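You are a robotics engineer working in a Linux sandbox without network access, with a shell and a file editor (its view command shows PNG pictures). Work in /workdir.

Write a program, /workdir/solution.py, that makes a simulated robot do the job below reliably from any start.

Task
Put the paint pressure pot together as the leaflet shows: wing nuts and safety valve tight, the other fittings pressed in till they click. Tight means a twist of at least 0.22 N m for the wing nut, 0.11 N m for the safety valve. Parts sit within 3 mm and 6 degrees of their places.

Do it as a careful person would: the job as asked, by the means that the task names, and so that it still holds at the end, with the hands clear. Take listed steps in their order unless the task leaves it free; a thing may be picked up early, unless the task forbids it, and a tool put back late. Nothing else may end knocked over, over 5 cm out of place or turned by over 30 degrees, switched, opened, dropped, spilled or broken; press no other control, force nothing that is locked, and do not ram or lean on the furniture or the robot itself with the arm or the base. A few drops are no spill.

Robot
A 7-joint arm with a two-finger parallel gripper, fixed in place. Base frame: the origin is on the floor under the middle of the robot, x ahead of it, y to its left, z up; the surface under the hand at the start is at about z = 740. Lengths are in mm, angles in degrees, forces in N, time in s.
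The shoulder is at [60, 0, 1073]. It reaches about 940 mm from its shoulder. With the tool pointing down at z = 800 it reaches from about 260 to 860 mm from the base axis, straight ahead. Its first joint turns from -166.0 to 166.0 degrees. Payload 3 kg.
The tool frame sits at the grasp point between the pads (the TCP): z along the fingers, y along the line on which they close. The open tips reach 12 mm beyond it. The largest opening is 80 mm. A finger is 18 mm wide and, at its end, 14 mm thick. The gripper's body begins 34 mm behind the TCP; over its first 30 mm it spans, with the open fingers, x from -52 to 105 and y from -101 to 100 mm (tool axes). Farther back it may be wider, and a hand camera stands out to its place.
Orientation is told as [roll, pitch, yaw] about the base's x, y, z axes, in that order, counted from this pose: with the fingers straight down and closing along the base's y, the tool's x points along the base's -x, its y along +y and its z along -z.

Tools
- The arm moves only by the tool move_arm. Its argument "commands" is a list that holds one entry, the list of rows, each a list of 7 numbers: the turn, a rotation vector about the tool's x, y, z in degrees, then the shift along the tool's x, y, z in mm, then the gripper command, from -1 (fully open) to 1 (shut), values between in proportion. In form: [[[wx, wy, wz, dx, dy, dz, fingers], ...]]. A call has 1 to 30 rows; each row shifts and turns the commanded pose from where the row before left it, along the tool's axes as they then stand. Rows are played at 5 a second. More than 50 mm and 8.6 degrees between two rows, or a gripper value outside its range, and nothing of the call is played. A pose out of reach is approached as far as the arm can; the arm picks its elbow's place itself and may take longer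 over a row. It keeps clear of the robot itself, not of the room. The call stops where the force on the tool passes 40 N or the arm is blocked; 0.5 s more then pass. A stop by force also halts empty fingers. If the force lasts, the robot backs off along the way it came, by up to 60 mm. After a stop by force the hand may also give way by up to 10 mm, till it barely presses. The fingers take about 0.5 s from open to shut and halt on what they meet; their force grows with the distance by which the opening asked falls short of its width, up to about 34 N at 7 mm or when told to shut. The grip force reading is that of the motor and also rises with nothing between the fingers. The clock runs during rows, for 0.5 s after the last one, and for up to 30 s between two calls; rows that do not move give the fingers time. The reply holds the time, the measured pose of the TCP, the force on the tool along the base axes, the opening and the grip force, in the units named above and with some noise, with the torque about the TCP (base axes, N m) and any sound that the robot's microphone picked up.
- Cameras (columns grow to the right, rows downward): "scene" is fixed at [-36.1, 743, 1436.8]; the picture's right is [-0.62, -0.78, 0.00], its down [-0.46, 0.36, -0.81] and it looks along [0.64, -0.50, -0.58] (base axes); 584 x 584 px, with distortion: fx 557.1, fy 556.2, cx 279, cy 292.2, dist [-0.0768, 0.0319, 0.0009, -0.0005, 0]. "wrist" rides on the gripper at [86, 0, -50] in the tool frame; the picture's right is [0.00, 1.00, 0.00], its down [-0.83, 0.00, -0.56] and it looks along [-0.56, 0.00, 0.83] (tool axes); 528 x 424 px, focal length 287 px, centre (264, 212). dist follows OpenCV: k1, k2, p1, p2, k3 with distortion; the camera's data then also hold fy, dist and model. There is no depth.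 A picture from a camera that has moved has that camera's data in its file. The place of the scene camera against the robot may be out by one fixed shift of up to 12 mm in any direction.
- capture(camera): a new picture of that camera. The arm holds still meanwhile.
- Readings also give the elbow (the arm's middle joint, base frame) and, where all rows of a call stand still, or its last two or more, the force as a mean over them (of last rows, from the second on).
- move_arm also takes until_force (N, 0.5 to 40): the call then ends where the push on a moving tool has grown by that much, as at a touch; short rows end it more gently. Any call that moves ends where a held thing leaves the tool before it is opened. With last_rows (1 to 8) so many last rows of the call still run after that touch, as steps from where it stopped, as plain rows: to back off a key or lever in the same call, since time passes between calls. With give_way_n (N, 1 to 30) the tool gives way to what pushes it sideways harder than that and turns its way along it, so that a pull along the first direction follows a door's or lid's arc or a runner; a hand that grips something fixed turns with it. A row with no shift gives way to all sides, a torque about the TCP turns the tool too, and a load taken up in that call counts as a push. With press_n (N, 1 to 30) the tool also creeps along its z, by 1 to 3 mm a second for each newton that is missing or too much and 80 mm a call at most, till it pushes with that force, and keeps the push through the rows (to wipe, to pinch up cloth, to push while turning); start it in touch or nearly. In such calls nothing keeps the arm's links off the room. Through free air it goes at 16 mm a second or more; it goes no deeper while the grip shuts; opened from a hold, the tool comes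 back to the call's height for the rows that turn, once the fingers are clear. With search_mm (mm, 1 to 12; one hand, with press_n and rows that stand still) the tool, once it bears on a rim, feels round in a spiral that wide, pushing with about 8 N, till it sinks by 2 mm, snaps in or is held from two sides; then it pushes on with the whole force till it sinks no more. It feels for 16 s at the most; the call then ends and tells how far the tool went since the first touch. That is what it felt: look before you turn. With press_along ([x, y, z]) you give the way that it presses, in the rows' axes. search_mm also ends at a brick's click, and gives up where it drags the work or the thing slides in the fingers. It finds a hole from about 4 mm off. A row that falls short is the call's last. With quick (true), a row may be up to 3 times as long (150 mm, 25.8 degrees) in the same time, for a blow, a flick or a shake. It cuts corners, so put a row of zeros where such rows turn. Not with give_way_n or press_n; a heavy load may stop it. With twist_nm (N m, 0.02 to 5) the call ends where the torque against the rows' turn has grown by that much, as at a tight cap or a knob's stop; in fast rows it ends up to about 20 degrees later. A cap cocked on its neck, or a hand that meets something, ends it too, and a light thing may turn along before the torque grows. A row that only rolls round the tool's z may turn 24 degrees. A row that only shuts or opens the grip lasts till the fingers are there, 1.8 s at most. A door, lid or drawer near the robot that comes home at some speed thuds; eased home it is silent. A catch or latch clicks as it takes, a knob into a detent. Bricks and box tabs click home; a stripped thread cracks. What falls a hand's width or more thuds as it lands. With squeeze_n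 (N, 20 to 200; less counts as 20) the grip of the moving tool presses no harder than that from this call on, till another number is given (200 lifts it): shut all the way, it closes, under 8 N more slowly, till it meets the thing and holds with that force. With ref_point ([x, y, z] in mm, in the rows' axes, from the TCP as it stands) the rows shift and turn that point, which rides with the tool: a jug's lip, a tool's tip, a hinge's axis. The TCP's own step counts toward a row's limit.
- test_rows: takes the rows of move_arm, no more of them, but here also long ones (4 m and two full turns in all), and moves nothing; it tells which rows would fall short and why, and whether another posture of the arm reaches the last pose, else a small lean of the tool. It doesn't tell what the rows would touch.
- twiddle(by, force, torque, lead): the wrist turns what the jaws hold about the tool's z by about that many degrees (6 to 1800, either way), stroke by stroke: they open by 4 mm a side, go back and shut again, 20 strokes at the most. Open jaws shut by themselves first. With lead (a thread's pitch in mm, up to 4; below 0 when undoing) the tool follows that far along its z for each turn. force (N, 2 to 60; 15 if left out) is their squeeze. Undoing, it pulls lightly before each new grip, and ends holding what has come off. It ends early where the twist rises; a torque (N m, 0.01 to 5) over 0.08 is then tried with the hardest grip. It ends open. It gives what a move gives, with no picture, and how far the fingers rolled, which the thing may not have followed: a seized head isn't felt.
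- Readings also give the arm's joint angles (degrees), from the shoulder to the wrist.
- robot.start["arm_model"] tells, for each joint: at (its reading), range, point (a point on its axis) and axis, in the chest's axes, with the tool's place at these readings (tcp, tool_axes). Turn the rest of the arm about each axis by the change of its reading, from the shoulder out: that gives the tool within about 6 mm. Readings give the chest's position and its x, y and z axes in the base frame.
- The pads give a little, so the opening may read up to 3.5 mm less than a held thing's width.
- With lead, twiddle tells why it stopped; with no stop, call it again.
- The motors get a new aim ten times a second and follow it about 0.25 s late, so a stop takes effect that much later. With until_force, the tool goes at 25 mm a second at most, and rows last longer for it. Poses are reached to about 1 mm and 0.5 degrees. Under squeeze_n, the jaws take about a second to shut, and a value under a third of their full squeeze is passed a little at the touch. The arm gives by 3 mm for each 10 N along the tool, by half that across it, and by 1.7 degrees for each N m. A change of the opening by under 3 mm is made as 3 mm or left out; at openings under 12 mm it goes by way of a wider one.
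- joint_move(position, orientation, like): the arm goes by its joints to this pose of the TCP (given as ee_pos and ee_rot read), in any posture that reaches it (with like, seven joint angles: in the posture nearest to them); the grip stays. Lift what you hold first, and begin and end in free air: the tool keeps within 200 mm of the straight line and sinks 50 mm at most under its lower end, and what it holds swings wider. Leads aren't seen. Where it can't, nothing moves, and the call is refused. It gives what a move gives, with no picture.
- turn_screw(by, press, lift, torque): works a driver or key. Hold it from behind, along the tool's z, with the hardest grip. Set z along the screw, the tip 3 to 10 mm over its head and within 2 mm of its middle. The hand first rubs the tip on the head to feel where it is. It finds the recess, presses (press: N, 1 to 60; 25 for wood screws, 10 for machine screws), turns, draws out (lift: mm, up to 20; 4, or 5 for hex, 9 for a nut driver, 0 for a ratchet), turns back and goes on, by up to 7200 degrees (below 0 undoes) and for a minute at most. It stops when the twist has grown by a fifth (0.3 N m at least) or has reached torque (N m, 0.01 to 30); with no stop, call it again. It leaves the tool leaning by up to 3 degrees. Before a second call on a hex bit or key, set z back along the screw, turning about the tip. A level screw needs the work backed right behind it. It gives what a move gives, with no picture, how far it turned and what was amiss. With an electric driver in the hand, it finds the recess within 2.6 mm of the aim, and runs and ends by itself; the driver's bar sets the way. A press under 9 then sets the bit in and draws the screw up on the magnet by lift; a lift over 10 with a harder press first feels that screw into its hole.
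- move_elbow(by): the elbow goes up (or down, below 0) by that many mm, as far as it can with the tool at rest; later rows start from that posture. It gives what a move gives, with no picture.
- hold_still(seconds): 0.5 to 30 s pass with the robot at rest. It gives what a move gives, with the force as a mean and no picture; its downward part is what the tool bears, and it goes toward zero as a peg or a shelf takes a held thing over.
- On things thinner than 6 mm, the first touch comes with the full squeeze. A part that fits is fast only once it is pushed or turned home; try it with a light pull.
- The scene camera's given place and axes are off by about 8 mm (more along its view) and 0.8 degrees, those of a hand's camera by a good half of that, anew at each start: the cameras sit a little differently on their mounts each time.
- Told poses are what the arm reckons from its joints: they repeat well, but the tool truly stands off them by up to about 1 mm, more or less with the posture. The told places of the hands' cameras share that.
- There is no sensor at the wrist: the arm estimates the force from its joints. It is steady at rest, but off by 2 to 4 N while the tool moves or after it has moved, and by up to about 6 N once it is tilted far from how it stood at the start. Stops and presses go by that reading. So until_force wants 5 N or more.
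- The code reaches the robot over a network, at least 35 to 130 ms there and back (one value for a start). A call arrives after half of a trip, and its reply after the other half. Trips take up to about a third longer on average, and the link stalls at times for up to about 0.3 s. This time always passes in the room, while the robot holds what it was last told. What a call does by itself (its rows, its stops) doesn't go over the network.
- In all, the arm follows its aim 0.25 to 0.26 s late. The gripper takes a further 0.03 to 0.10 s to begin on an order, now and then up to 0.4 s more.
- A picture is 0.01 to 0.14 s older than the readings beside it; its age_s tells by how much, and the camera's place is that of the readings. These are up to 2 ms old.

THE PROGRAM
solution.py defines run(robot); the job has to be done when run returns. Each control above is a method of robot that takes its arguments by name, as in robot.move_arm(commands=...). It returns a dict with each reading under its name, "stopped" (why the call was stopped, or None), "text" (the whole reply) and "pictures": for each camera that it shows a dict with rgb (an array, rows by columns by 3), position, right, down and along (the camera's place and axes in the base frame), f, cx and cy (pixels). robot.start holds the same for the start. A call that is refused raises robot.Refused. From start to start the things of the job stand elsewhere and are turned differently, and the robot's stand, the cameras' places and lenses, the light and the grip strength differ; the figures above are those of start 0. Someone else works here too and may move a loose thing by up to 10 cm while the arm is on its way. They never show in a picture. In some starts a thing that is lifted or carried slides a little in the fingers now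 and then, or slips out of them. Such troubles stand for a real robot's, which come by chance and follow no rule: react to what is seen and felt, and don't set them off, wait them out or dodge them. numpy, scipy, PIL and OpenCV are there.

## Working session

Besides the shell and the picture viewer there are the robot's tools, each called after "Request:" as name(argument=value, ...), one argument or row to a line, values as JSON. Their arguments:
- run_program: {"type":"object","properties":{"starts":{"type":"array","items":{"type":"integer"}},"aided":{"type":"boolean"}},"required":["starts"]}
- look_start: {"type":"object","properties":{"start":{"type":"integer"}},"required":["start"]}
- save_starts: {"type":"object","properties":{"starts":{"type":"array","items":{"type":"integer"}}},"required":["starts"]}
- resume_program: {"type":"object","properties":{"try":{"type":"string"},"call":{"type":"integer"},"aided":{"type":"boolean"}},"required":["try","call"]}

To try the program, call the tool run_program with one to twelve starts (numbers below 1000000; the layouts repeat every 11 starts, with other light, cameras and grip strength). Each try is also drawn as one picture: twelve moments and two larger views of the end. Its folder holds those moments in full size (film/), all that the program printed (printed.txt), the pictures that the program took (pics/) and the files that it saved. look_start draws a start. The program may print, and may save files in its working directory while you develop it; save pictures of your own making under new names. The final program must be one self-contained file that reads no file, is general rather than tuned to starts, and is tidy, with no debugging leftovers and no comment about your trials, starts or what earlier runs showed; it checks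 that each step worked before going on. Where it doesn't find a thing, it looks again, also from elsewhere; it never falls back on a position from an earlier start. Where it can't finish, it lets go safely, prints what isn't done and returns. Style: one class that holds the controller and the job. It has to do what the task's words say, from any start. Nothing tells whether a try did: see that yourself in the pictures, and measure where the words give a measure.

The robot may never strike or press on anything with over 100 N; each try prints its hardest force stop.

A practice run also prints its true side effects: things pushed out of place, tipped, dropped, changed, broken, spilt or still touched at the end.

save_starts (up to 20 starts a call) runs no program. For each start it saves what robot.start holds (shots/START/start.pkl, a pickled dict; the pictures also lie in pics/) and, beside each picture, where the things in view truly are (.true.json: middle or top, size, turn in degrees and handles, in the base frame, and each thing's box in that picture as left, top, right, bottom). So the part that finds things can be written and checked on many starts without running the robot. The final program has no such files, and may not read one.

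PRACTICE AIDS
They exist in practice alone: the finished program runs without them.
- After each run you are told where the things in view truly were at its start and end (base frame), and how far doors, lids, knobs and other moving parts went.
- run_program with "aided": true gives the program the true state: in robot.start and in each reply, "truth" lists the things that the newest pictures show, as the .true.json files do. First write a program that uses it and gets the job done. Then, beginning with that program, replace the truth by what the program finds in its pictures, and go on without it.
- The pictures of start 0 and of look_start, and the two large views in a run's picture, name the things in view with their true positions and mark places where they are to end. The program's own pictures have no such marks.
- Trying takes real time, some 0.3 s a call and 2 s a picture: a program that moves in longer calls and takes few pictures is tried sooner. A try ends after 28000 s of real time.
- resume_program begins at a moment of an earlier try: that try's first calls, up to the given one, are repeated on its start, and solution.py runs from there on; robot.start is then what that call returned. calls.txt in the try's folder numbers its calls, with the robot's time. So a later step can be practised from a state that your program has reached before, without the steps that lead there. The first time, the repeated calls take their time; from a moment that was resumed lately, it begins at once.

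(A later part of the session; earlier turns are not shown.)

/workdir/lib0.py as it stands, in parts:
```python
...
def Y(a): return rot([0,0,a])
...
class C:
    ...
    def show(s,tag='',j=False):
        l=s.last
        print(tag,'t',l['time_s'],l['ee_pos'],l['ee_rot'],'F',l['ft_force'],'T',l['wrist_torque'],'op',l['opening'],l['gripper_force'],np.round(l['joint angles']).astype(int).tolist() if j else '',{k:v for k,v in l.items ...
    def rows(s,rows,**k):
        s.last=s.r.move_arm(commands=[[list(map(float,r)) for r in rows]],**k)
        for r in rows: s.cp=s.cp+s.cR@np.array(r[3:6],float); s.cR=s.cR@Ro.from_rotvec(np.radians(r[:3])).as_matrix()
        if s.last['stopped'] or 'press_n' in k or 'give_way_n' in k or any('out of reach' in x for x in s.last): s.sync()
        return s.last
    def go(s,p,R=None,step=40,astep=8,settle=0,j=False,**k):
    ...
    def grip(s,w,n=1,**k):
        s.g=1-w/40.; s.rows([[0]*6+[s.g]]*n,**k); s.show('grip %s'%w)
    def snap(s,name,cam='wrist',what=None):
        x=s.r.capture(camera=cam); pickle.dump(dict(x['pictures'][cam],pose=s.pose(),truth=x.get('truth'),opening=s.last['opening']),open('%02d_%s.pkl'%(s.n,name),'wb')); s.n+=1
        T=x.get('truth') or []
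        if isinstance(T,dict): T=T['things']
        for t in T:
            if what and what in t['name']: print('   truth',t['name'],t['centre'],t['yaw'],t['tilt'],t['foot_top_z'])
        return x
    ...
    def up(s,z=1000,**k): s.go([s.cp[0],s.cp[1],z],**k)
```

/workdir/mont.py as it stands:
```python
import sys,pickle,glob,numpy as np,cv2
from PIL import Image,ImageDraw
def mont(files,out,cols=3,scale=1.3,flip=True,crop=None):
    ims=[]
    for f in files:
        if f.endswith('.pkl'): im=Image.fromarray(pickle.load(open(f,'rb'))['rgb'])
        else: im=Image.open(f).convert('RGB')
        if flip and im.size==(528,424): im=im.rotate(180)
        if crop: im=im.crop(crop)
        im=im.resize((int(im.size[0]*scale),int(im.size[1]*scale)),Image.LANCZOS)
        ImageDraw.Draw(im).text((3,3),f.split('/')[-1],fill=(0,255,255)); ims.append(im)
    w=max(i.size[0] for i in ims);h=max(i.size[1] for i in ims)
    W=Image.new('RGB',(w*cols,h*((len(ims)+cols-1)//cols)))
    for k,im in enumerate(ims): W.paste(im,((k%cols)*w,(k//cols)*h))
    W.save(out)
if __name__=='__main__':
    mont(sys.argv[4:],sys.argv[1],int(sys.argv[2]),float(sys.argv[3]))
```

View /workdir/pics/a.png

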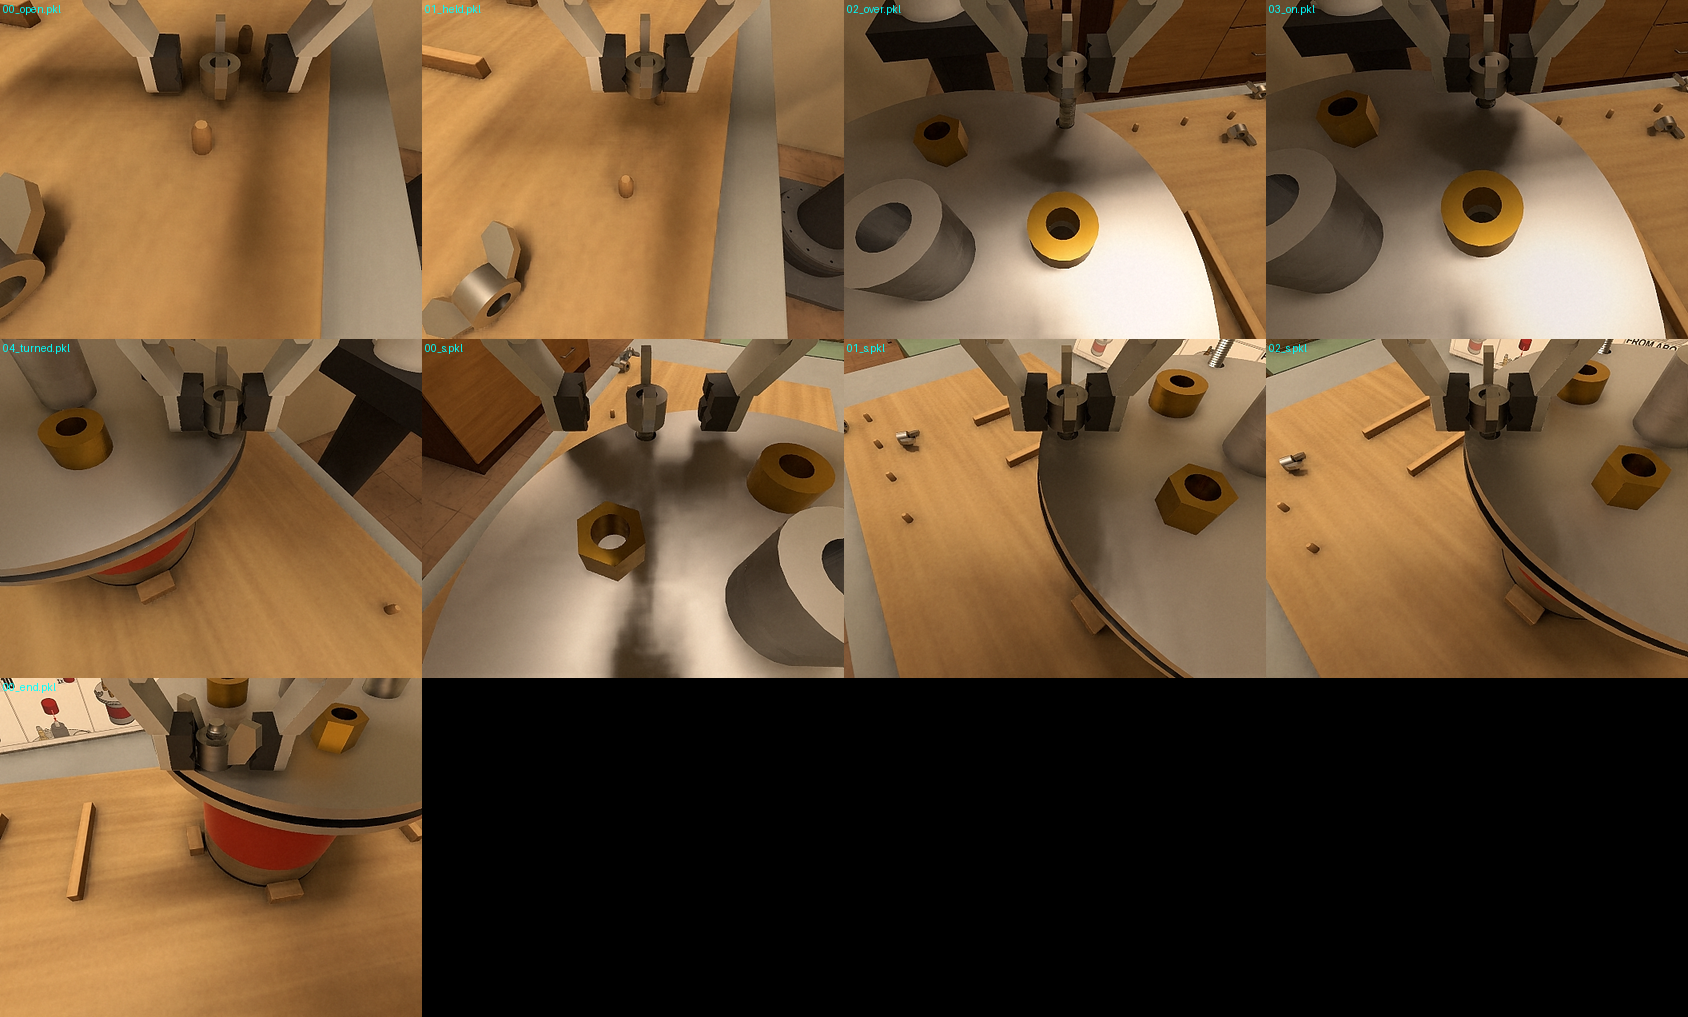

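```bash
cd /workdir
cat > solution.py <<'EOF'
import sys; sys.path.insert(0,'/workdir')
from lib0 import *
def run(robot):
    c=C(robot,1); X,Yy=705.3,144.5
    def tr(n):
        x=c.r.capture(camera='wrist'); print('   ',[(t['centre'],t['yaw'],t['tilt'],t['foot_top_z']) for t in x['truth'] if n in t['name']])
    c.grip(50,2); c.up(1000); c.g=1-40/40
    c.go([X-150,Yy-370,1000],Y(0)); c.up(820); c.up(786,step=5,settle=1); c.grip(0,2); c.up(830,step=8,settle=1); c.snap('valve'); c.up(1000)
    c.go([X-50,Yy,1000],Y(80));c.go([X-50,Yy,960],Y(160),j=True); c.up(936,step=5,settle=2); c.snap('over'); tr('valve')
    c.rows([[0]*6+[1]]*6,press_n=5,search_mm=3); c.show('press'); tr('valve')
    c.rows([[0,0,15,0,0,0,1]]*16,press_n=4,twist_nm=.5); c.show('turn'); tr('valve')
    z=c.last['ee_pos'][2]
    for k in range(12):
        if c.last['stopped']: break
        c.grip(34,1)
        c.rows([[0,0,-20,0,0,(c.last['ee_pos'][2]-z)/12 if k else -.15,c.g]]*12)
        c.grip(0,1)
        c.rows([[0,0,15,0,0,0.04,1]]*16,twist_nm=.45); c.show('turn'); tr('valve'); z-=.5
    c.snap('tight')
    for k in range(8):
        if c.last['joint angles'][6]>110: break
        c.rows([[0,0,3,0,0,0,1]]+[[0]*6+[1]]*2); c.show('more'); tr('valve')
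EOF
```

```text
(no output)
```

Request:
resume_program(
  try="runs/011_start0",
  call=160,
  aided=true,
)

```text
start 0: the program ran to its end; ended at 391 s after 95 calls; force stops 5, the hardest at 40 N; side effects: none; picture: runs/012_start0/film.png
truly, at the start (base frame, mm): pot liner middle [776.0, -227.0, 813.0], turned 46.0 degrees; lid gasket middle [746.0, -55.0, 766.0], turned -90.0 degrees; pot lid middle [721.0, 385.0, 782.0], turned -90.0 degrees; wing nut middle [496.0, 532.0, 760.0], turned -108.0 degrees; wing nut middle [507.0, 453.0, 760.0], turned -92.0 degrees; wing nut middle [572.0, 449.0, 760.0], turned 73.0 degrees; wing nut middle [483.0, 608.0, 748.0], turned 17.0 degrees; pickup tube middle [556.0, -25.0, 837.0], turned -90.0 degrees; air regulator middle [556.0, -90.0, 789.0], turned -90.0 degrees; regulator knob middle [635.0, -45.0, 763.0], turned 84.0 degrees; pressure gauge middle [493.0, -212.0, 773.0], turned -177.0 degrees; safety valve middle [556.0, -225.0, 785.0], turned -90.0 degrees; pressure pot middle [706.0, 145.0, 831.0], turned -90.0 degrees
truly, at the end (base frame, mm): pot liner middle [705.0, 147.0, 818.0], turned 44.0 degrees; pot lid middle [705.0, 146.0, 906.0], turned -92.0 degrees; wing nut middle [497.0, 535.0, 760.0], turned -108.0 degrees; wing nut middle [648.0, 205.0, 904.0], turned 63.0 degrees; wing nut middle [573.0, 451.0, 760.0], turned 73.0 degrees; wing nut middle [483.0, 608.0, 748.0], turned 17.0 degrees; pickup tube middle [556.0, -25.0, 837.0], turned -90.0 degrees; air regulator middle [556.0, -90.0, 789.0], turned -90.0 degrees; regulator knob middle [635.0, -45.0, 763.0], turned 84.0 degrees; pressure gauge middle [493.0, -212.0, 773.0], turned -177.0 degrees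; safety valve middle [668.0, 92.0, 905.0], turned -162.0 degrees; pressure pot middle [705.0, 145.0, 831.0], turned -92.0 degrees; paint pot board middle [671.0, 145.0, 776.0], turned -90.0 degrees
rip 34 t 354.6 [656.9, 142.4, 927.3] [0.1, 0.1, -80.9] F [-0.3, -0.6, -0.6] T [0.08, 0.11, 0.03] op 34.0 0.1  
grip 0 t 358.6 [657.1, 142.8, 925.9] [0.0, 0.1, 159.2] F [-0.2, -1.2, -0.6] T [0.0, 0.09, -0.01] op 0.0 26.4  
turn t 362.4 [656.6, 142.5, 926.0] [-0.1, 0.0, -81.1] F [-0.5, -1.4, -0.3] T [0.18, 0.09, -0.07] op 0.0 26.7  
    [([668.0, 92.0, 905.0], -162.0, 89, [894.0, 916.0])]
grip 34 t 363.5 [656.6, 142.4, 926.1] [0.0, 0.0, -80.9] F [-0.7, -1.3, -0.4] T [0.16, 0.05, -0.06] op 34.0 0.0  
grip 0 t 367.5 [657.0, 142.5, 925.9] [-0.1, 0.3, 159.3] F [-0.2, -0.5, -1.4] T [-0.04, 0.06, -0.07] op 0.0 27.0  
turn t 371.4 [657.1, 142.2, 925.8] [0.1, 0.1, -81.1] F [-0.4, -0.4, -0.4] T [-0.05, 0.09, -0.13] op 0.0 26.3  
    [([668.0, 92.0, 905.0], -162.0, 89, [894.0, 916.0])]
grip 34 t 372.5 [657.1, 142.2, 925.9] [0.1, 0.1, -81.0] F [-0.4, -0.2, -0.4] T [-0.06, 0.09, -0.13] op 34.0 0.2  
grip 0 t 376.5 [657.4, 142.1, 924.9] [0.0, -0.2, 159.3] F [0.1, -0.9, -1.0] T [0.11, 0.16, 0.03] op 0.0 27.1  
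turn t 380.3 [656.7, 142.7, 924.9] [0.1, 0.0, -81.1] F [0.0, -1.6, -0.8] T [0.03, 0.13, 0.06] op 0.0 26.3  
    [([668.0, 92.0, 905.0], -162.0, 89, [894.0, 916.0])]
more t 381.7 [656.8, 142.4, 924.9] [0.1, 0.0, -83.8] F [0.3, -1.8, -0.1] T [0.18, 0.08, -0.04] op 0.0 25.9  
    [([668.0, 92.0, 905.0], -162.0, 89, [894.0, 916.0])]
more t 383.0 [656.8, 142.4, 924.9] [0.1, 0.0, -86.8] F [0.7, -1.6, -0.5] T [0.23, 0.06, -0.07] op 0.0 26.5  
    [([668.0, 92.0, 905.0], -162.0, 89, [894.0, 916.0])]
more t 384.3 [656.9, 142.0, 925.1] [0.1, 0.0, -89.8] F [0.4, -1.2, -0.8] T [0.22, 0.11, 0.0] op 0.0 26.6  
    [([668.0, 92.0, 905.0], -162.0, 89, [894.0, 916.0])]
more t 385.7 [657.4, 142.4, 924.4] [0.1, 0.0, -92.8] F [0.3, -1.4, -1.2] T [0.29, 0.24, 0.04] op 0.0 26.5  
    [([668.0, 92.0, 905.0], -162.0, 89, [894.0, 916.0])]
more t 387.0 [657.4, 142.4, 924.6] [0.1, 0.0, -95.9] F [0.5, -1.7, -1.1] T [0.18, 0.24, 0.09] op 0.0 26.8  
    [([668.0, 92.0, 905.0], -162.0, 89, [894.0, 916.0])]
more t 388.3 [657.5, 142.3, 924.6] [0.1, 0.0, -98.7] F [0.5, -1.8, -1.5] T [0.21, 0.32, -0.1] op 0.0 26.5  
    [([668.0, 92.0, 905.0], -162.0, 89, [894.0, 916.0])]
more t 389.6 [656.5, 142.6, 924.6] [0.1, 0.0, -102.0] F [0.7, -0.7, -0.9] T [0.08, 0.11, -0.13] op 0.0 26.1  
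    [([668.0, 92.0, 905.0], -162.0, 89, [894.0, 916.0])]
more t 390.9 [656.5, 142.8, 924.8] [0.2, 0.1, -105.0] F [0.7, -0.8, -1.6] T [0.16, 0.16, -0.03] op 0.0 26.2  
    [([668.0, 92.0, 905.0], -162.0, 89, [894.0, 916.0])]
```

```bash
cd /workdir; head -24 runs/012_start0/printed.txt | cut -c1-300;  python3 mont.py pics/a.png 3 1 runs/012_start0/*.pkl
```

```text
grip 50 t 228.7 [647.6, 205.1, 905.4] [-0.3, -0.2, 26.5] F [-0.1, -1.3, -0.1] T [0.22, 0.1, 0.03] op 50.0 0.1  
go [ 647.5  205.  1000. ] -> t 229.8 [646.9, 204.0, 999.8] [-0.3, -0.1, 25.7] F [-1.0, -0.8, -1.7] T [0.1, -0.04, 0.0] op 50.0 0.1  
go [ 555.3 -225.5 1000. ] -> t 232.8 [547.5, -224.9, 999.6] [0.1, -0.3, -0.9] F [0.9, 0.0, -0.4] T [0.0, 0.22, -0.06] op 40.0 0.1  
go [ 555.3 -225.5  820. ] -> t 234.4 [548.1, -224.6, 820.4] [0.0, 0.0, -0.8] F [0.4, -1.4, -0.5] T [0.14, 0.08, -0.04] op 40.0 0.2  
go [ 555.3 -225.5  786. ] -> t 236.6 [548.5, -224.3, 785.6] [0.0, 0.0, -0.8] F [-0.6, -1.1, -0.6] T [0.2, -0.09, 0.21] op 40.0 0.1  
grip 0 t 237.8 [548.4, -224.2, 785.7] [0.0, 0.0, -0.8] F [-0.4, -0.9, -0.2] T [0.17, -0.05, 0.13] op 24.2 34.6  
go [ 555.3 -225.5  830. ] -> t 239.8 [547.9, -224.4, 828.8] [0.0, 0.0, -0.8] F [0.4, -1.5, -2.2] T [0.16, 0.15, -0.23] op 24.2 33.5  
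go [ 555.3 -225.5 1000. ] -> t 241.5 [547.3, -224.5, 999.1] [0.1, 0.1, -0.8] F [-0.1, -0.4, -1.7] T [0.21, -0.07, 0.03] op 24.2 34.1  
go [ 655.3  144.5 1000. ] -> t 244.9 [653.9, 142.7, 999.2] [0.0, -0.1, 79.0] F [-0.6, -1.0, -1.5] T [0.22, 0.05, -0.16] op 24.2 34.4  
go [655.3 144.5 960. ] -> t 248.4 [654.1, 144.1, 959.7] [0.1, 0.1, 158.8] F [0.1, -1.1, -2.1] T [0.16, -0.11, 0.12] op 24.2 34.2 [-3, 19, 17, 112, -7, 50, -140] 
go [655.3 144.5 936. ] -> t 250.4 [653.8, 143.9, 936.0] [0.1, 0.1, 158.8] F [0.0, -1.9, -1.0] T [0.15, 0.09, 0.15] op 24.2 34.1  
    [([647.0, 146.0, 935.0], 70.0, 0, [911.0, 959.0])]
press t 268.2 [656.9, 144.2, 931.1] [-0.1, 0.0, 158.3] F [-0.3, 0.6, 3.9] T [0.05, 0.11, -0.04] op 24.2 34.0  {'the tool went since the first touch': [2.9, 0.4, 0.0]}
    [([650.0, 147.0, 930.0], 69.0, 0, [906.0, 954.0])]
turn t 272.3 [658.3, 141.7, 930.7] [0.3, 0.1, -81.3] F [2.4, -2.2, 3.4] T [0.3, 0.22, -0.13] op 24.2 33.9  
    [([659.0, 134.0, 930.0], -171.0, 7, [905.0, 956.0])]
grip 34 t 274.0 [658.3, 141.6, 930.6] [0.2, 0.2, -81.5] F [1.6, -1.2, -1.1] T [0.27, 0.19, -0.1] op 34.2 0.1  
grip 0 t 278.0 [657.2, 142.4, 929.4] [0.1, -0.2, 158.9] F [0.0, -1.0, -1.2] T [0.15, 0.18, -0.02] op 0.0 25.2  
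turn t 281.8 [656.3, 142.1, 929.6] [0.3, 0.1, -81.3] F [-0.2, -1.0, -0.7] T [0.09, 0.2, -0.13] op 0.0 24.9  
    [([668.0, 92.0, 905.0], -162.0, 89, [894.0, 916.0])]
grip 34 t 282.9 [656.3, 142.4, 929.6] [0.3, 0.0, -81.1] F [-0.1, -0.8, -0.9] T [0.05, 0.21, -0.18] op 34.0 0.1  
grip 0 t 287.3 [657.3, 141.9, 930.7] [0.0, 0.2, 159.2] F [-0.4, -0.9, -1.4] T [0.11, 0.05, 0.02] op 0.0 25.9  
turn t 291.1 [657.1, 142.2, 930.8] [0.2, 0.0, -81.1] F [0.1, -0.2, -0.3] T [0.19, 0.14, -0.06] op 0.0 26.8  
    [([668.0, 92.0, 905.0], -162.0, 89, [894.0, 916.0])]
```

View /workdir/pics/a.png

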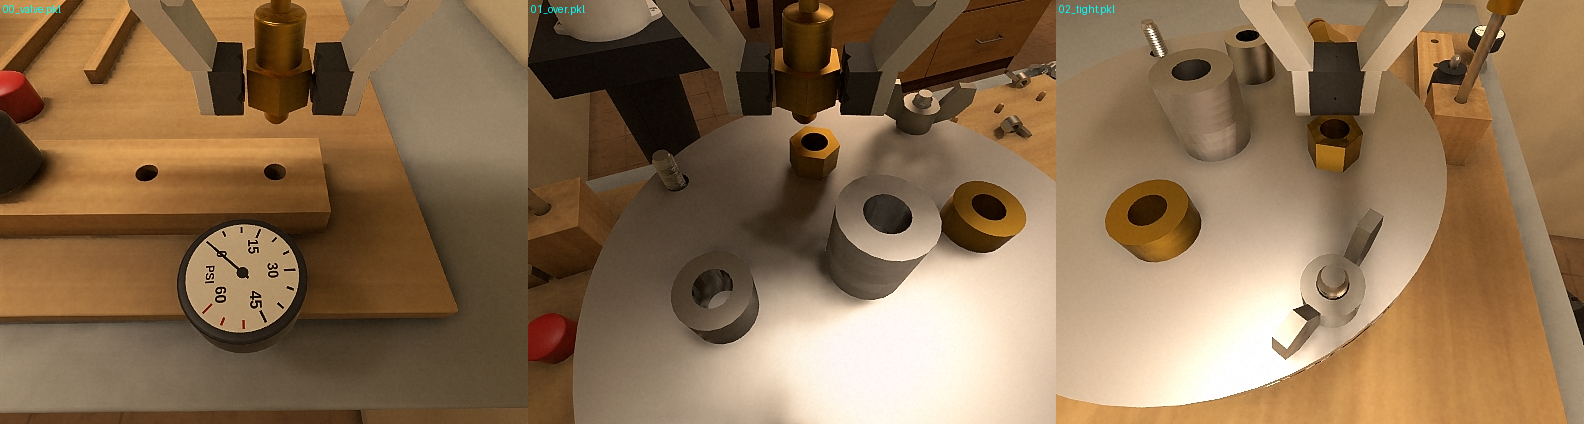

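```bash
cd /workdir; ls; cat lib0.py; cat solution.py
```

```text
__pycache__
cal0.pkl
kin.py
lib0.py
m1.py
m2.py
m3.py
m4.py
meas.py
mont.py
pics
runs
shots
solution.py
start0
import numpy as np, pickle
from scipy.spatial.transform import Rotation as Ro
R0=np.diag([-1.,1,-1])
def rot(rpy): return Ro.from_euler('xyz',rpy,degrees=True).as_matrix()@R0
def rpy(R): return Ro.from_matrix(R@R0).as_euler('xyz',degrees=True)
def Y(a): return rot([0,0,a])
SKIP=('stopped','text','time_s','ee_pos','ee_rot','ft_force','wrist_torque','opening','gripper_force','joint angles','elbow',"joints allow a turn about the tool's z of",'chest position','chest axes','pictures','truth','mean force','stops so far')
class C:
    def __init__(s,robot,g=-1):
        s.r=robot; s.last=robot.start; s.g=g; s.n=0
        if 'ee_pos' not in s.last: s.last=robot.hold_still(seconds=.5)
        s.sync()
    def sync(s): s.cp,s.cR=s.pose()
    def pose(s): return np.array(s.last['ee_pos']),rot(s.last['ee_rot'])
    def show(s,tag='',j=False):
        l=s.last
        print(tag,'t',l['time_s'],l['ee_pos'],l['ee_rot'],'F',l['ft_force'],'T',l['wrist_torque'],'op',l['opening'],l['gripper_force'],np.round(l['joint angles']).astype(int).tolist() if j else '',{k:v for k,v in l.items() if k not in SKIP} or '')
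    def rows(s,rows,**k):
        s.last=s.r.move_arm(commands=[[list(map(float,r)) for r in rows]],**k)
        for r in rows: s.cp=s.cp+s.cR@np.array(r[3:6],float); s.cR=s.cR@Ro.from_rotvec(np.radians(r[:3])).as_matrix()
        if s.last['stopped'] or 'press_n' in k or 'give_way_n' in k or any('out of reach' in x for x in s.last): s.sync()
        return s.last
    def go(s,p,R=None,step=40,astep=8,settle=0,j=False,**k):
        p0,Ra=s.cp,s.cR; p=np.array(p,float)
        if R is None: R=Ra
        w=Ro.from_matrix(Ra.T@R).as_rotvec()
        n=int(max(1,np.ceil(np.linalg.norm(p-p0)/step),np.ceil(np.degrees(np.linalg.norm(w))/astep)))
        rows=[];Rc=Ra
        for i in range(n):
            rows.append([*np.degrees(w/n),*(Rc.T@(p-p0)/n),s.g]); Rc=Rc@Ro.from_rotvec(w/n).as_matrix()
        rows+=[[0]*6+[s.g]]*settle
        for i in range(0,len(rows),30):
            s.rows(rows[i:i+30],**k)
            if s.last['stopped']: break
        s.show('go %s ->'%(p.round(1)),j)
    def grip(s,w,n=1,**k):
        s.g=1-w/40.; s.rows([[0]*6+[s.g]]*n,**k); s.show('grip %s'%w)
    def snap(s,name,cam='wrist',what=None):
        x=s.r.capture(camera=cam); pickle.dump(dict(x['pictures'][cam],pose=s.pose(),truth=x.get('truth'),opening=s.last['opening']),open('%02d_%s.pkl'%(s.n,name),'wb')); s.n+=1
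        T=x.get('truth') or []
        if isinstance(T,dict): T=T['things']
        for t in T:
            if what and what in t['name']: print('   truth',t['name'],t['centre'],t['yaw'],t['tilt'],t['foot_top_z'])
        return x
    def lookpose(s,target,dist,pitch,yaw=0):
        R=rot([0,pitch,yaw]); a=R@np.array([-.56,0,.83]); a/=np.linalg.norm(a)
        c=np.array(target)-a*dist; return c-R@np.array([86,0,-50.]),R
    def look(s,name,target,dist,pitch,yaw=0,what=None):
        s.go(*s.lookpose(target,dist,pitch,yaw),settle=2)
        return s.snap(name,what=what)
    def up(s,z=1000,**k): s.go([s.cp[0],s.cp[1],z],**k)
import sys; sys.path.insert(0,'/workdir')
from lib0 import *
def run(robot):
    c=C(robot,1); X,Yy=705.3,144.5
    def tr(n):
        x=c.r.capture(camera='wrist'); print('   ',[(t['centre'],t['yaw'],t['tilt'],t['foot_top_z']) for t in x['truth'] if n in t['name']])
    c.grip(50,2); c.up(1000); c.g=1-40/40
    c.go([X-150,Yy-370,1000],Y(0)); c.up(820); c.up(786,step=5,settle=1); c.grip(0,2); c.up(830,step=8,settle=1); c.snap('valve'); c.up(1000)
    c.go([X-50,Yy,1000],Y(80));c.go([X-50,Yy,960],Y(160),j=True); c.up(936,step=5,settle=2); c.snap('over'); tr('valve')
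    c.rows([[0]*6+[1]]*6,press_n=5,search_mm=3); c.show('press'); tr('valve')
    c.rows([[0,0,15,0,0,0,1]]*16,press_n=4,twist_nm=.5); c.show('turn'); tr('valve')
    z=c.last['ee_pos'][2]
    for k in range(12):
        if c.last['stopped']: break
        c.grip(34,1)
        c.rows([[0,0,-20,0,0,(c.last['ee_pos'][2]-z)/12 if k else -.15,c.g]]*12)
        c.grip(0,1)
        c.rows([[0,0,15,0,0,0.04,1]]*16,twist_nm=.45); c.show('turn'); tr('valve'); z-=.5
    c.snap('tight')
    for k in range(8):
        if c.last['joint angles'][6]>110: break
        c.rows([[0,0,3,0,0,0,1]]+[[0]*6+[1]]*2); c.show('more'); tr('valve')
```

```bash
cd /workdir; cat meas.py; cat mont.py; cat kin.py; ls runs; ls shots/0 shots/0/pics; cat shots/0/pics/*scene*.true.json | head -150
```

```text
import pickle,glob,numpy as np,cv2
from scipy.spatial.transform import Rotation as Ro
from scipy.optimize import least_squares
from scipy.ndimage import map_coordinates
def load(run): return [pickle.load(open(f,'rb')) for f in sorted(glob.glob(run+'/*.pkl'))]
def cam(p,d):
    R=np.array([p['right'],p['down'],p['along']]).T; u,_,v=np.linalg.svd(R); R=u@v
    return np.array(p['position'])+R@d[:3], R@Ro.from_rotvec(np.radians(d[3:6])).as_matrix()
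def proj(p,d,X):
    c,R=cam(p,d); q=(X-c)@R; return np.stack([p['f']*q[...,0]/q[...,2]+p['cx']-.5,p['f']*q[...,1]/q[...,2]+p['cy']-.5],-1)
def grad(p):
    if 'g' not in p:
        im=cv2.GaussianBlur(np.sqrt(p['rgb'].astype(np.float32)+4),(0,0),0.7)
        p['g']=(cv2.Sobel(im,cv2.CV_32F,1,0)/8,cv2.Sobel(im,cv2.CV_32F,0,1)/8)
    return p['g']
def search(p,uv,n,rng):
    gx,gy=grad(p); s=np.arange(-rng,rng+.01,.25); P=(uv[:,None]+s[None,:,None]*n[:,None]).astype(np.float32)
    a=cv2.remap(gx,P[...,0],P[...,1],cv2.INTER_CUBIC);b=cv2.remap(gy,P[...,0],P[...,1],cv2.INTER_CUBIC)
    m=np.linalg.norm(a*n[:,None,0,None]+b*n[:,None,1,None],axis=2)
    k=m.argmax(1); ok=(k>0)&(k<len(s)-1)&(m.max(1)>.25)&(uv[:,0]>3)&(uv[:,0]<524)&(uv[:,1]>3)&(uv[:,1]<420)
    return uv+s[k][:,None]*n,ok
def circ(c,r,n=60,a0=0,a1=360):
    t=np.radians(np.linspace(a0,a1,n,endpoint=False)); return np.array(c)+r*np.stack([np.cos(t),np.sin(t),0*t],1),np.stack([-np.sin(t),np.cos(t),0*t],1)
def seg(a,b,n=20):
    a=np.array(a,float);b=np.array(b,float);t=np.linspace(.1,.9,n)[:,None]; return a+t*(b-a),np.tile((b-a)/np.linalg.norm(b-a),(n,1))
def fit(pics,model,P,free,rngs=(8,5,3,2,1.5,1.5),per=0.4):
    P=dict(P); ks=list(pics); x=np.r_[[P[k] for k in free],np.zeros(3*len(ks))]
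    def un(x):
        Q=dict(P); Q.update(zip(free,x)); return Q,np.array([Q[k] for k in ('cx','cy','cz','rx','ry','rz')]),x[len(free):].reshape(-1,3)
    for rng in rngs:
        Q,d,o=un(x); obs=[]
        for j,k in enumerate(ks):
            X,T=model(Q,k); uv=proj(pics[k],d,X+o[j]); t=proj(pics[k],d,X+o[j]+.1*T)-uv; t/=np.linalg.norm(t,axis=1)[:,None]; n=t[:,::-1]*[1,-1]
            e,ok=search(pics[k],uv,n,rng); obs.append((e,n,ok))
        def res(x):
            Q,d,o=un(x)
            return np.concatenate([(((proj(pics[k],d,model(Q,k)[0]+o[j])-e)*n).sum(1))[ok] for j,(k,(e,n,ok)) in enumerate(zip(ks,obs))]+[o.ravel()/per*.3])
        r=least_squares(res,x,loss='cauchy',f_scale=max(.3,rng/6)); x=r.x
    Q,d,o=un(x); print('med res',np.median(abs(r.fun)),len(r.fun)); print({k:round(float(Q[k]),2) for k in free}); print(o.round(2).tolist()); return Q,d,o
def draw(pics,model,Q,d,o,out,cols=2,sc=1.7):
    ims=[]
    for j,k in enumerate(pics):
        im=cv2.resize(pics[k]['rgb'][...,::-1],None,fx=sc,fy=sc,interpolation=cv2.INTER_CUBIC)
        for u in proj(pics[k],d,model(Q,k)[0]+o[j]): cv2.circle(im,tuple(np.clip(((u+.5)*sc-.5)*16,-1e5,1e5).astype(int).tolist()),10,(0,255,0),-1,cv2.LINE_AA,4)
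        ims.append(im[::-1,::-1])
    while len(ims)%cols: ims.append(ims[0]*0)
    cv2.imwrite(out,np.vstack([np.hstack(ims[i:i+cols]) for i in range(0,len(ims),cols)]))
def cat(L): return np.vstack([l[0] for l in L]),np.vstack([l[1] for l in L])
def ray(p,d,uv):
    c,R=cam(p,d); v=R@np.array([(uv[0]+.5-p['cx'])/p['f'],(uv[1]+.5-p['cy'])/p['f'],1]); return c,v/np.linalg.norm(v)
def onz(p,d,uv,z):
    c,v=ray(p,d,uv); return c+v*(z-c[2])/v[2]
def tri(obs,d):
    A=0;b=0
    for p,uv in obs:
        c,v=ray(p,d,uv); M=np.eye(3)-np.outer(v,v); A=A+M; b=b+M@c
    return np.linalg.solve(A,b)
def mpx(x,y,sc=1.7):  # montage pixel -> picture pixel
    w,h=int(528*sc),int(424*sc); return (527-((x%w+.5)/sc-.5),423-((y%h+.5)/sc-.5))
import sys,pickle,glob,numpy as np,cv2
from PIL import Image,ImageDraw
def mont(files,out,cols=3,scale=1.3,flip=True,crop=None):
    ims=[]
    for f in files:
        if f.endswith('.pkl'): im=Image.fromarray(pickle.load(open(f,'rb'))['rgb'])
        else: im=Image.open(f).convert('RGB')
        if flip and im.size==(528,424): im=im.rotate(180)
        if crop: im=im.crop(crop)
        im=im.resize((int(im.size[0]*scale),int(im.size[1]*scale)),Image.LANCZOS)
        ImageDraw.Draw(im).text((3,3),f.split('/')[-1],fill=(0,255,255)); ims.append(im)
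    w=max(i.size[0] for i in ims);h=max(i.size[1] for i in ims)
    W=Image.new('RGB',(w*cols,h*((len(ims)+cols-1)//cols)))
    for k,im in enumerate(ims): W.paste(im,((k%cols)*w,(k//cols)*h))
    W.save(out)
if __name__=='__main__':
    mont(sys.argv[4:],sys.argv[1],int(sys.argv[2]),float(sys.argv[3]))
import numpy as np,pickle
from scipy.spatial.transform import Rotation as Ro
from scipy.optimize import least_squares
from lib0 import rot
m=pickle.load(open('/workdir/shots/0/start.pkl','rb'))['arm_model']
at=np.array(m['at']);pt=np.array(m['point']);ax=np.array(m['axis']);ax/=np.linalg.norm(ax,axis=1)[:,None];rg=np.array(m['range'])
def fk(q):
    R=np.eye(3);t=np.array([0,0,1073.]);P=[]
    for i in range(7):
        P.append(R@pt[i]+t)
        r=Ro.from_rotvec(ax[i]*np.radians(q[i]-at[i])).as_matrix(); t=t+R@(pt[i]-r@pt[i]); R=R@r
    return R@m['tcp']+t,R@np.array(m['tool_axes']).T,P
def ik(p,R,q0,w=.02):
    def f(q):
        a,B,_=fk(q); return np.r_[a-p,Ro.from_matrix(B@R.T).as_rotvec()*300,w*(q-q0)*[1,1,3,1,1,1,.2]]
    r=least_squares(f,np.clip(q0,rg[:,0]+1,rg[:,1]-1),bounds=(rg[:,0],rg[:,1])); return r.x,np.linalg.norm(r.fun[:6])
def level(beta,up):
    z=np.array([np.cos(np.radians(beta)),np.sin(np.radians(beta)),0]);x=np.array([0,0,1.*up]);return np.array([x,np.cross(z,x),z]).T
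if __name__=='__main__':
  for X,Y,A in ((656,95,0),(706,145,0),(756,45,0),(806,95,0),(361,496,45),(432,567,45)):
    for b in (0,-22,-45,-70,-90):
        be=b+A; h=np.array([np.cos(np.radians(be)),np.sin(np.radians(be))]); p=np.r_[np.array([X,Y])-82*h,910]
        q=np.array([A+15,10,0,110,0,60,0.]); q,e=ik(p+[0,0,50],rot([0,0,A]),q)
        R1=rot([0,0,be]); R2=level(be,-1); q,e=ik(p+[0,0,50],R1,q); w=Ro.from_matrix(R1.T@R2).as_rotvec()
        for s in np.linspace(0,1,7): q,e=ik(p+[0,0,50*(1-s)],R1@Ro.from_rotvec(w*s).as_matrix(),q)
        print(X,Y,b,q.round(0),round(e,1),'elbow',fk(q)[2][3].round(0))
002_start1
004_start0
005_start0
006_start0
007_start0
008_start0
009_start0
010_start0
011_start0
012_start0
shots/0:
pics
start.pkl

shots/0/pics:
000_scene.json
000_scene.png
000_scene.true.json
000_wrist.json
000_wrist.png
000_wrist.true.json
{"time_s": 0.0, "things": [{"name": "pot liner", "centre": [776.0, -227.0, 813.0], "size": [113.0, 113.0, 122.0], "yaw": 46.0, "tilt": 0, "foot_top_z": [752.0, 874.0], "box": [351, 170, 402, 235]}, {"name": "lid gasket", "centre": [746.0, -55.0, 766.0], "size": [152.0, 152.0, 5.0], "yaw": -90.0, "tilt": 0, "foot_top_z": [764.0, 769.0], "box": [309, 228, 366, 264]}, {"name": "pot lid", "centre": [721.0, 385.0, 782.0], "size": [190.0, 190.0, 36.0], "yaw": -90.0, "tilt": 0, "foot_top_z": [764.0, 800.0], "box": [120, 295, 223, 361]}, {"name": "wing nut", "centre": [496.0, 532.0, 760.0], "size": [42.0, 17.0, 22.0], "yaw": -108.0, "tilt": 90, "foot_top_z": [752.0, 769.0], "box": [150, 432, 179, 451]}, {"name": "wing nut", "centre": [507.0, 453.0, 760.0], "size": [42.0, 17.0, 22.0], "yaw": -92.0, "tilt": 90, "foot_top_z": [752.0, 769.0], "box": [193, 403, 219, 422]}, {"name": "wing nut", "centre": [572.0, 449.0, 760.0], "size": [42.0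, 17.0, 22.0], "yaw": 73.0, "tilt": 90, "foot_top_z": [752.0, 769.0], "box": [171, 379, 197, 395]}, {"name": "wing nut", "centre": [483.0, 608.0, 748.0], "size": [42.0, 17.0, 22.0], "yaw": 17.0, "tilt": 90, "foot_top_z": [740.0, 757.0], "box": [113, 465, 139, 487]}, {"name": "pickup tube", "centre": [556.0, -25.0, 837.0], "size": [22.0, 22.0, 171.0], "yaw": -90.0, "tilt": 0, "foot_top_z": [752.0, 923.0], "box": [385, 219, 399, 270]}, {"name": "air regulator", "centre": [556.0, -90.0, 789.0], "size": [36.0, 36.0, 62.0], "yaw": -90.0, "tilt": 0, "foot_top_z": [758.0, 820.0], "box": [399, 254, 416, 277]}, {"name": "regulator knob", "centre": [635.0, -45.0, 763.0], "size": [32.0, 32.0, 23.0], "yaw": 84.0, "tilt": 0, "foot_top_z": [752.0, 775.0], "box": [356, 262, 372, 277]}, {"name": "pressure gauge", "centre": [493.0, -212.0, 773.0], "size": [42.0, 42.0, 42.0], "yaw": -177.0, "tilt": 0, "foot_top_z": [752.0, 794.0], "box": [455, 254, 476, 276]}, {"name": "safety valve", "centre": [556.0, -225.0, 785.0], "size": [25.0, 22.0, 48.0], "yaw": -90.0, "tilt": 0, "foot_top_z": [761.0, 809.0], "box": [439, 238, 451, 257]}, {"name": "pressure pot", "centre": [706.0, 145.0, 831.0], "size": [190.0, 190.0, 158.0], "yaw": -90.0, "tilt": 0, "foot_top_z": [752.0, 910.0], "box": [228, 203, 325, 307]}]}
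```

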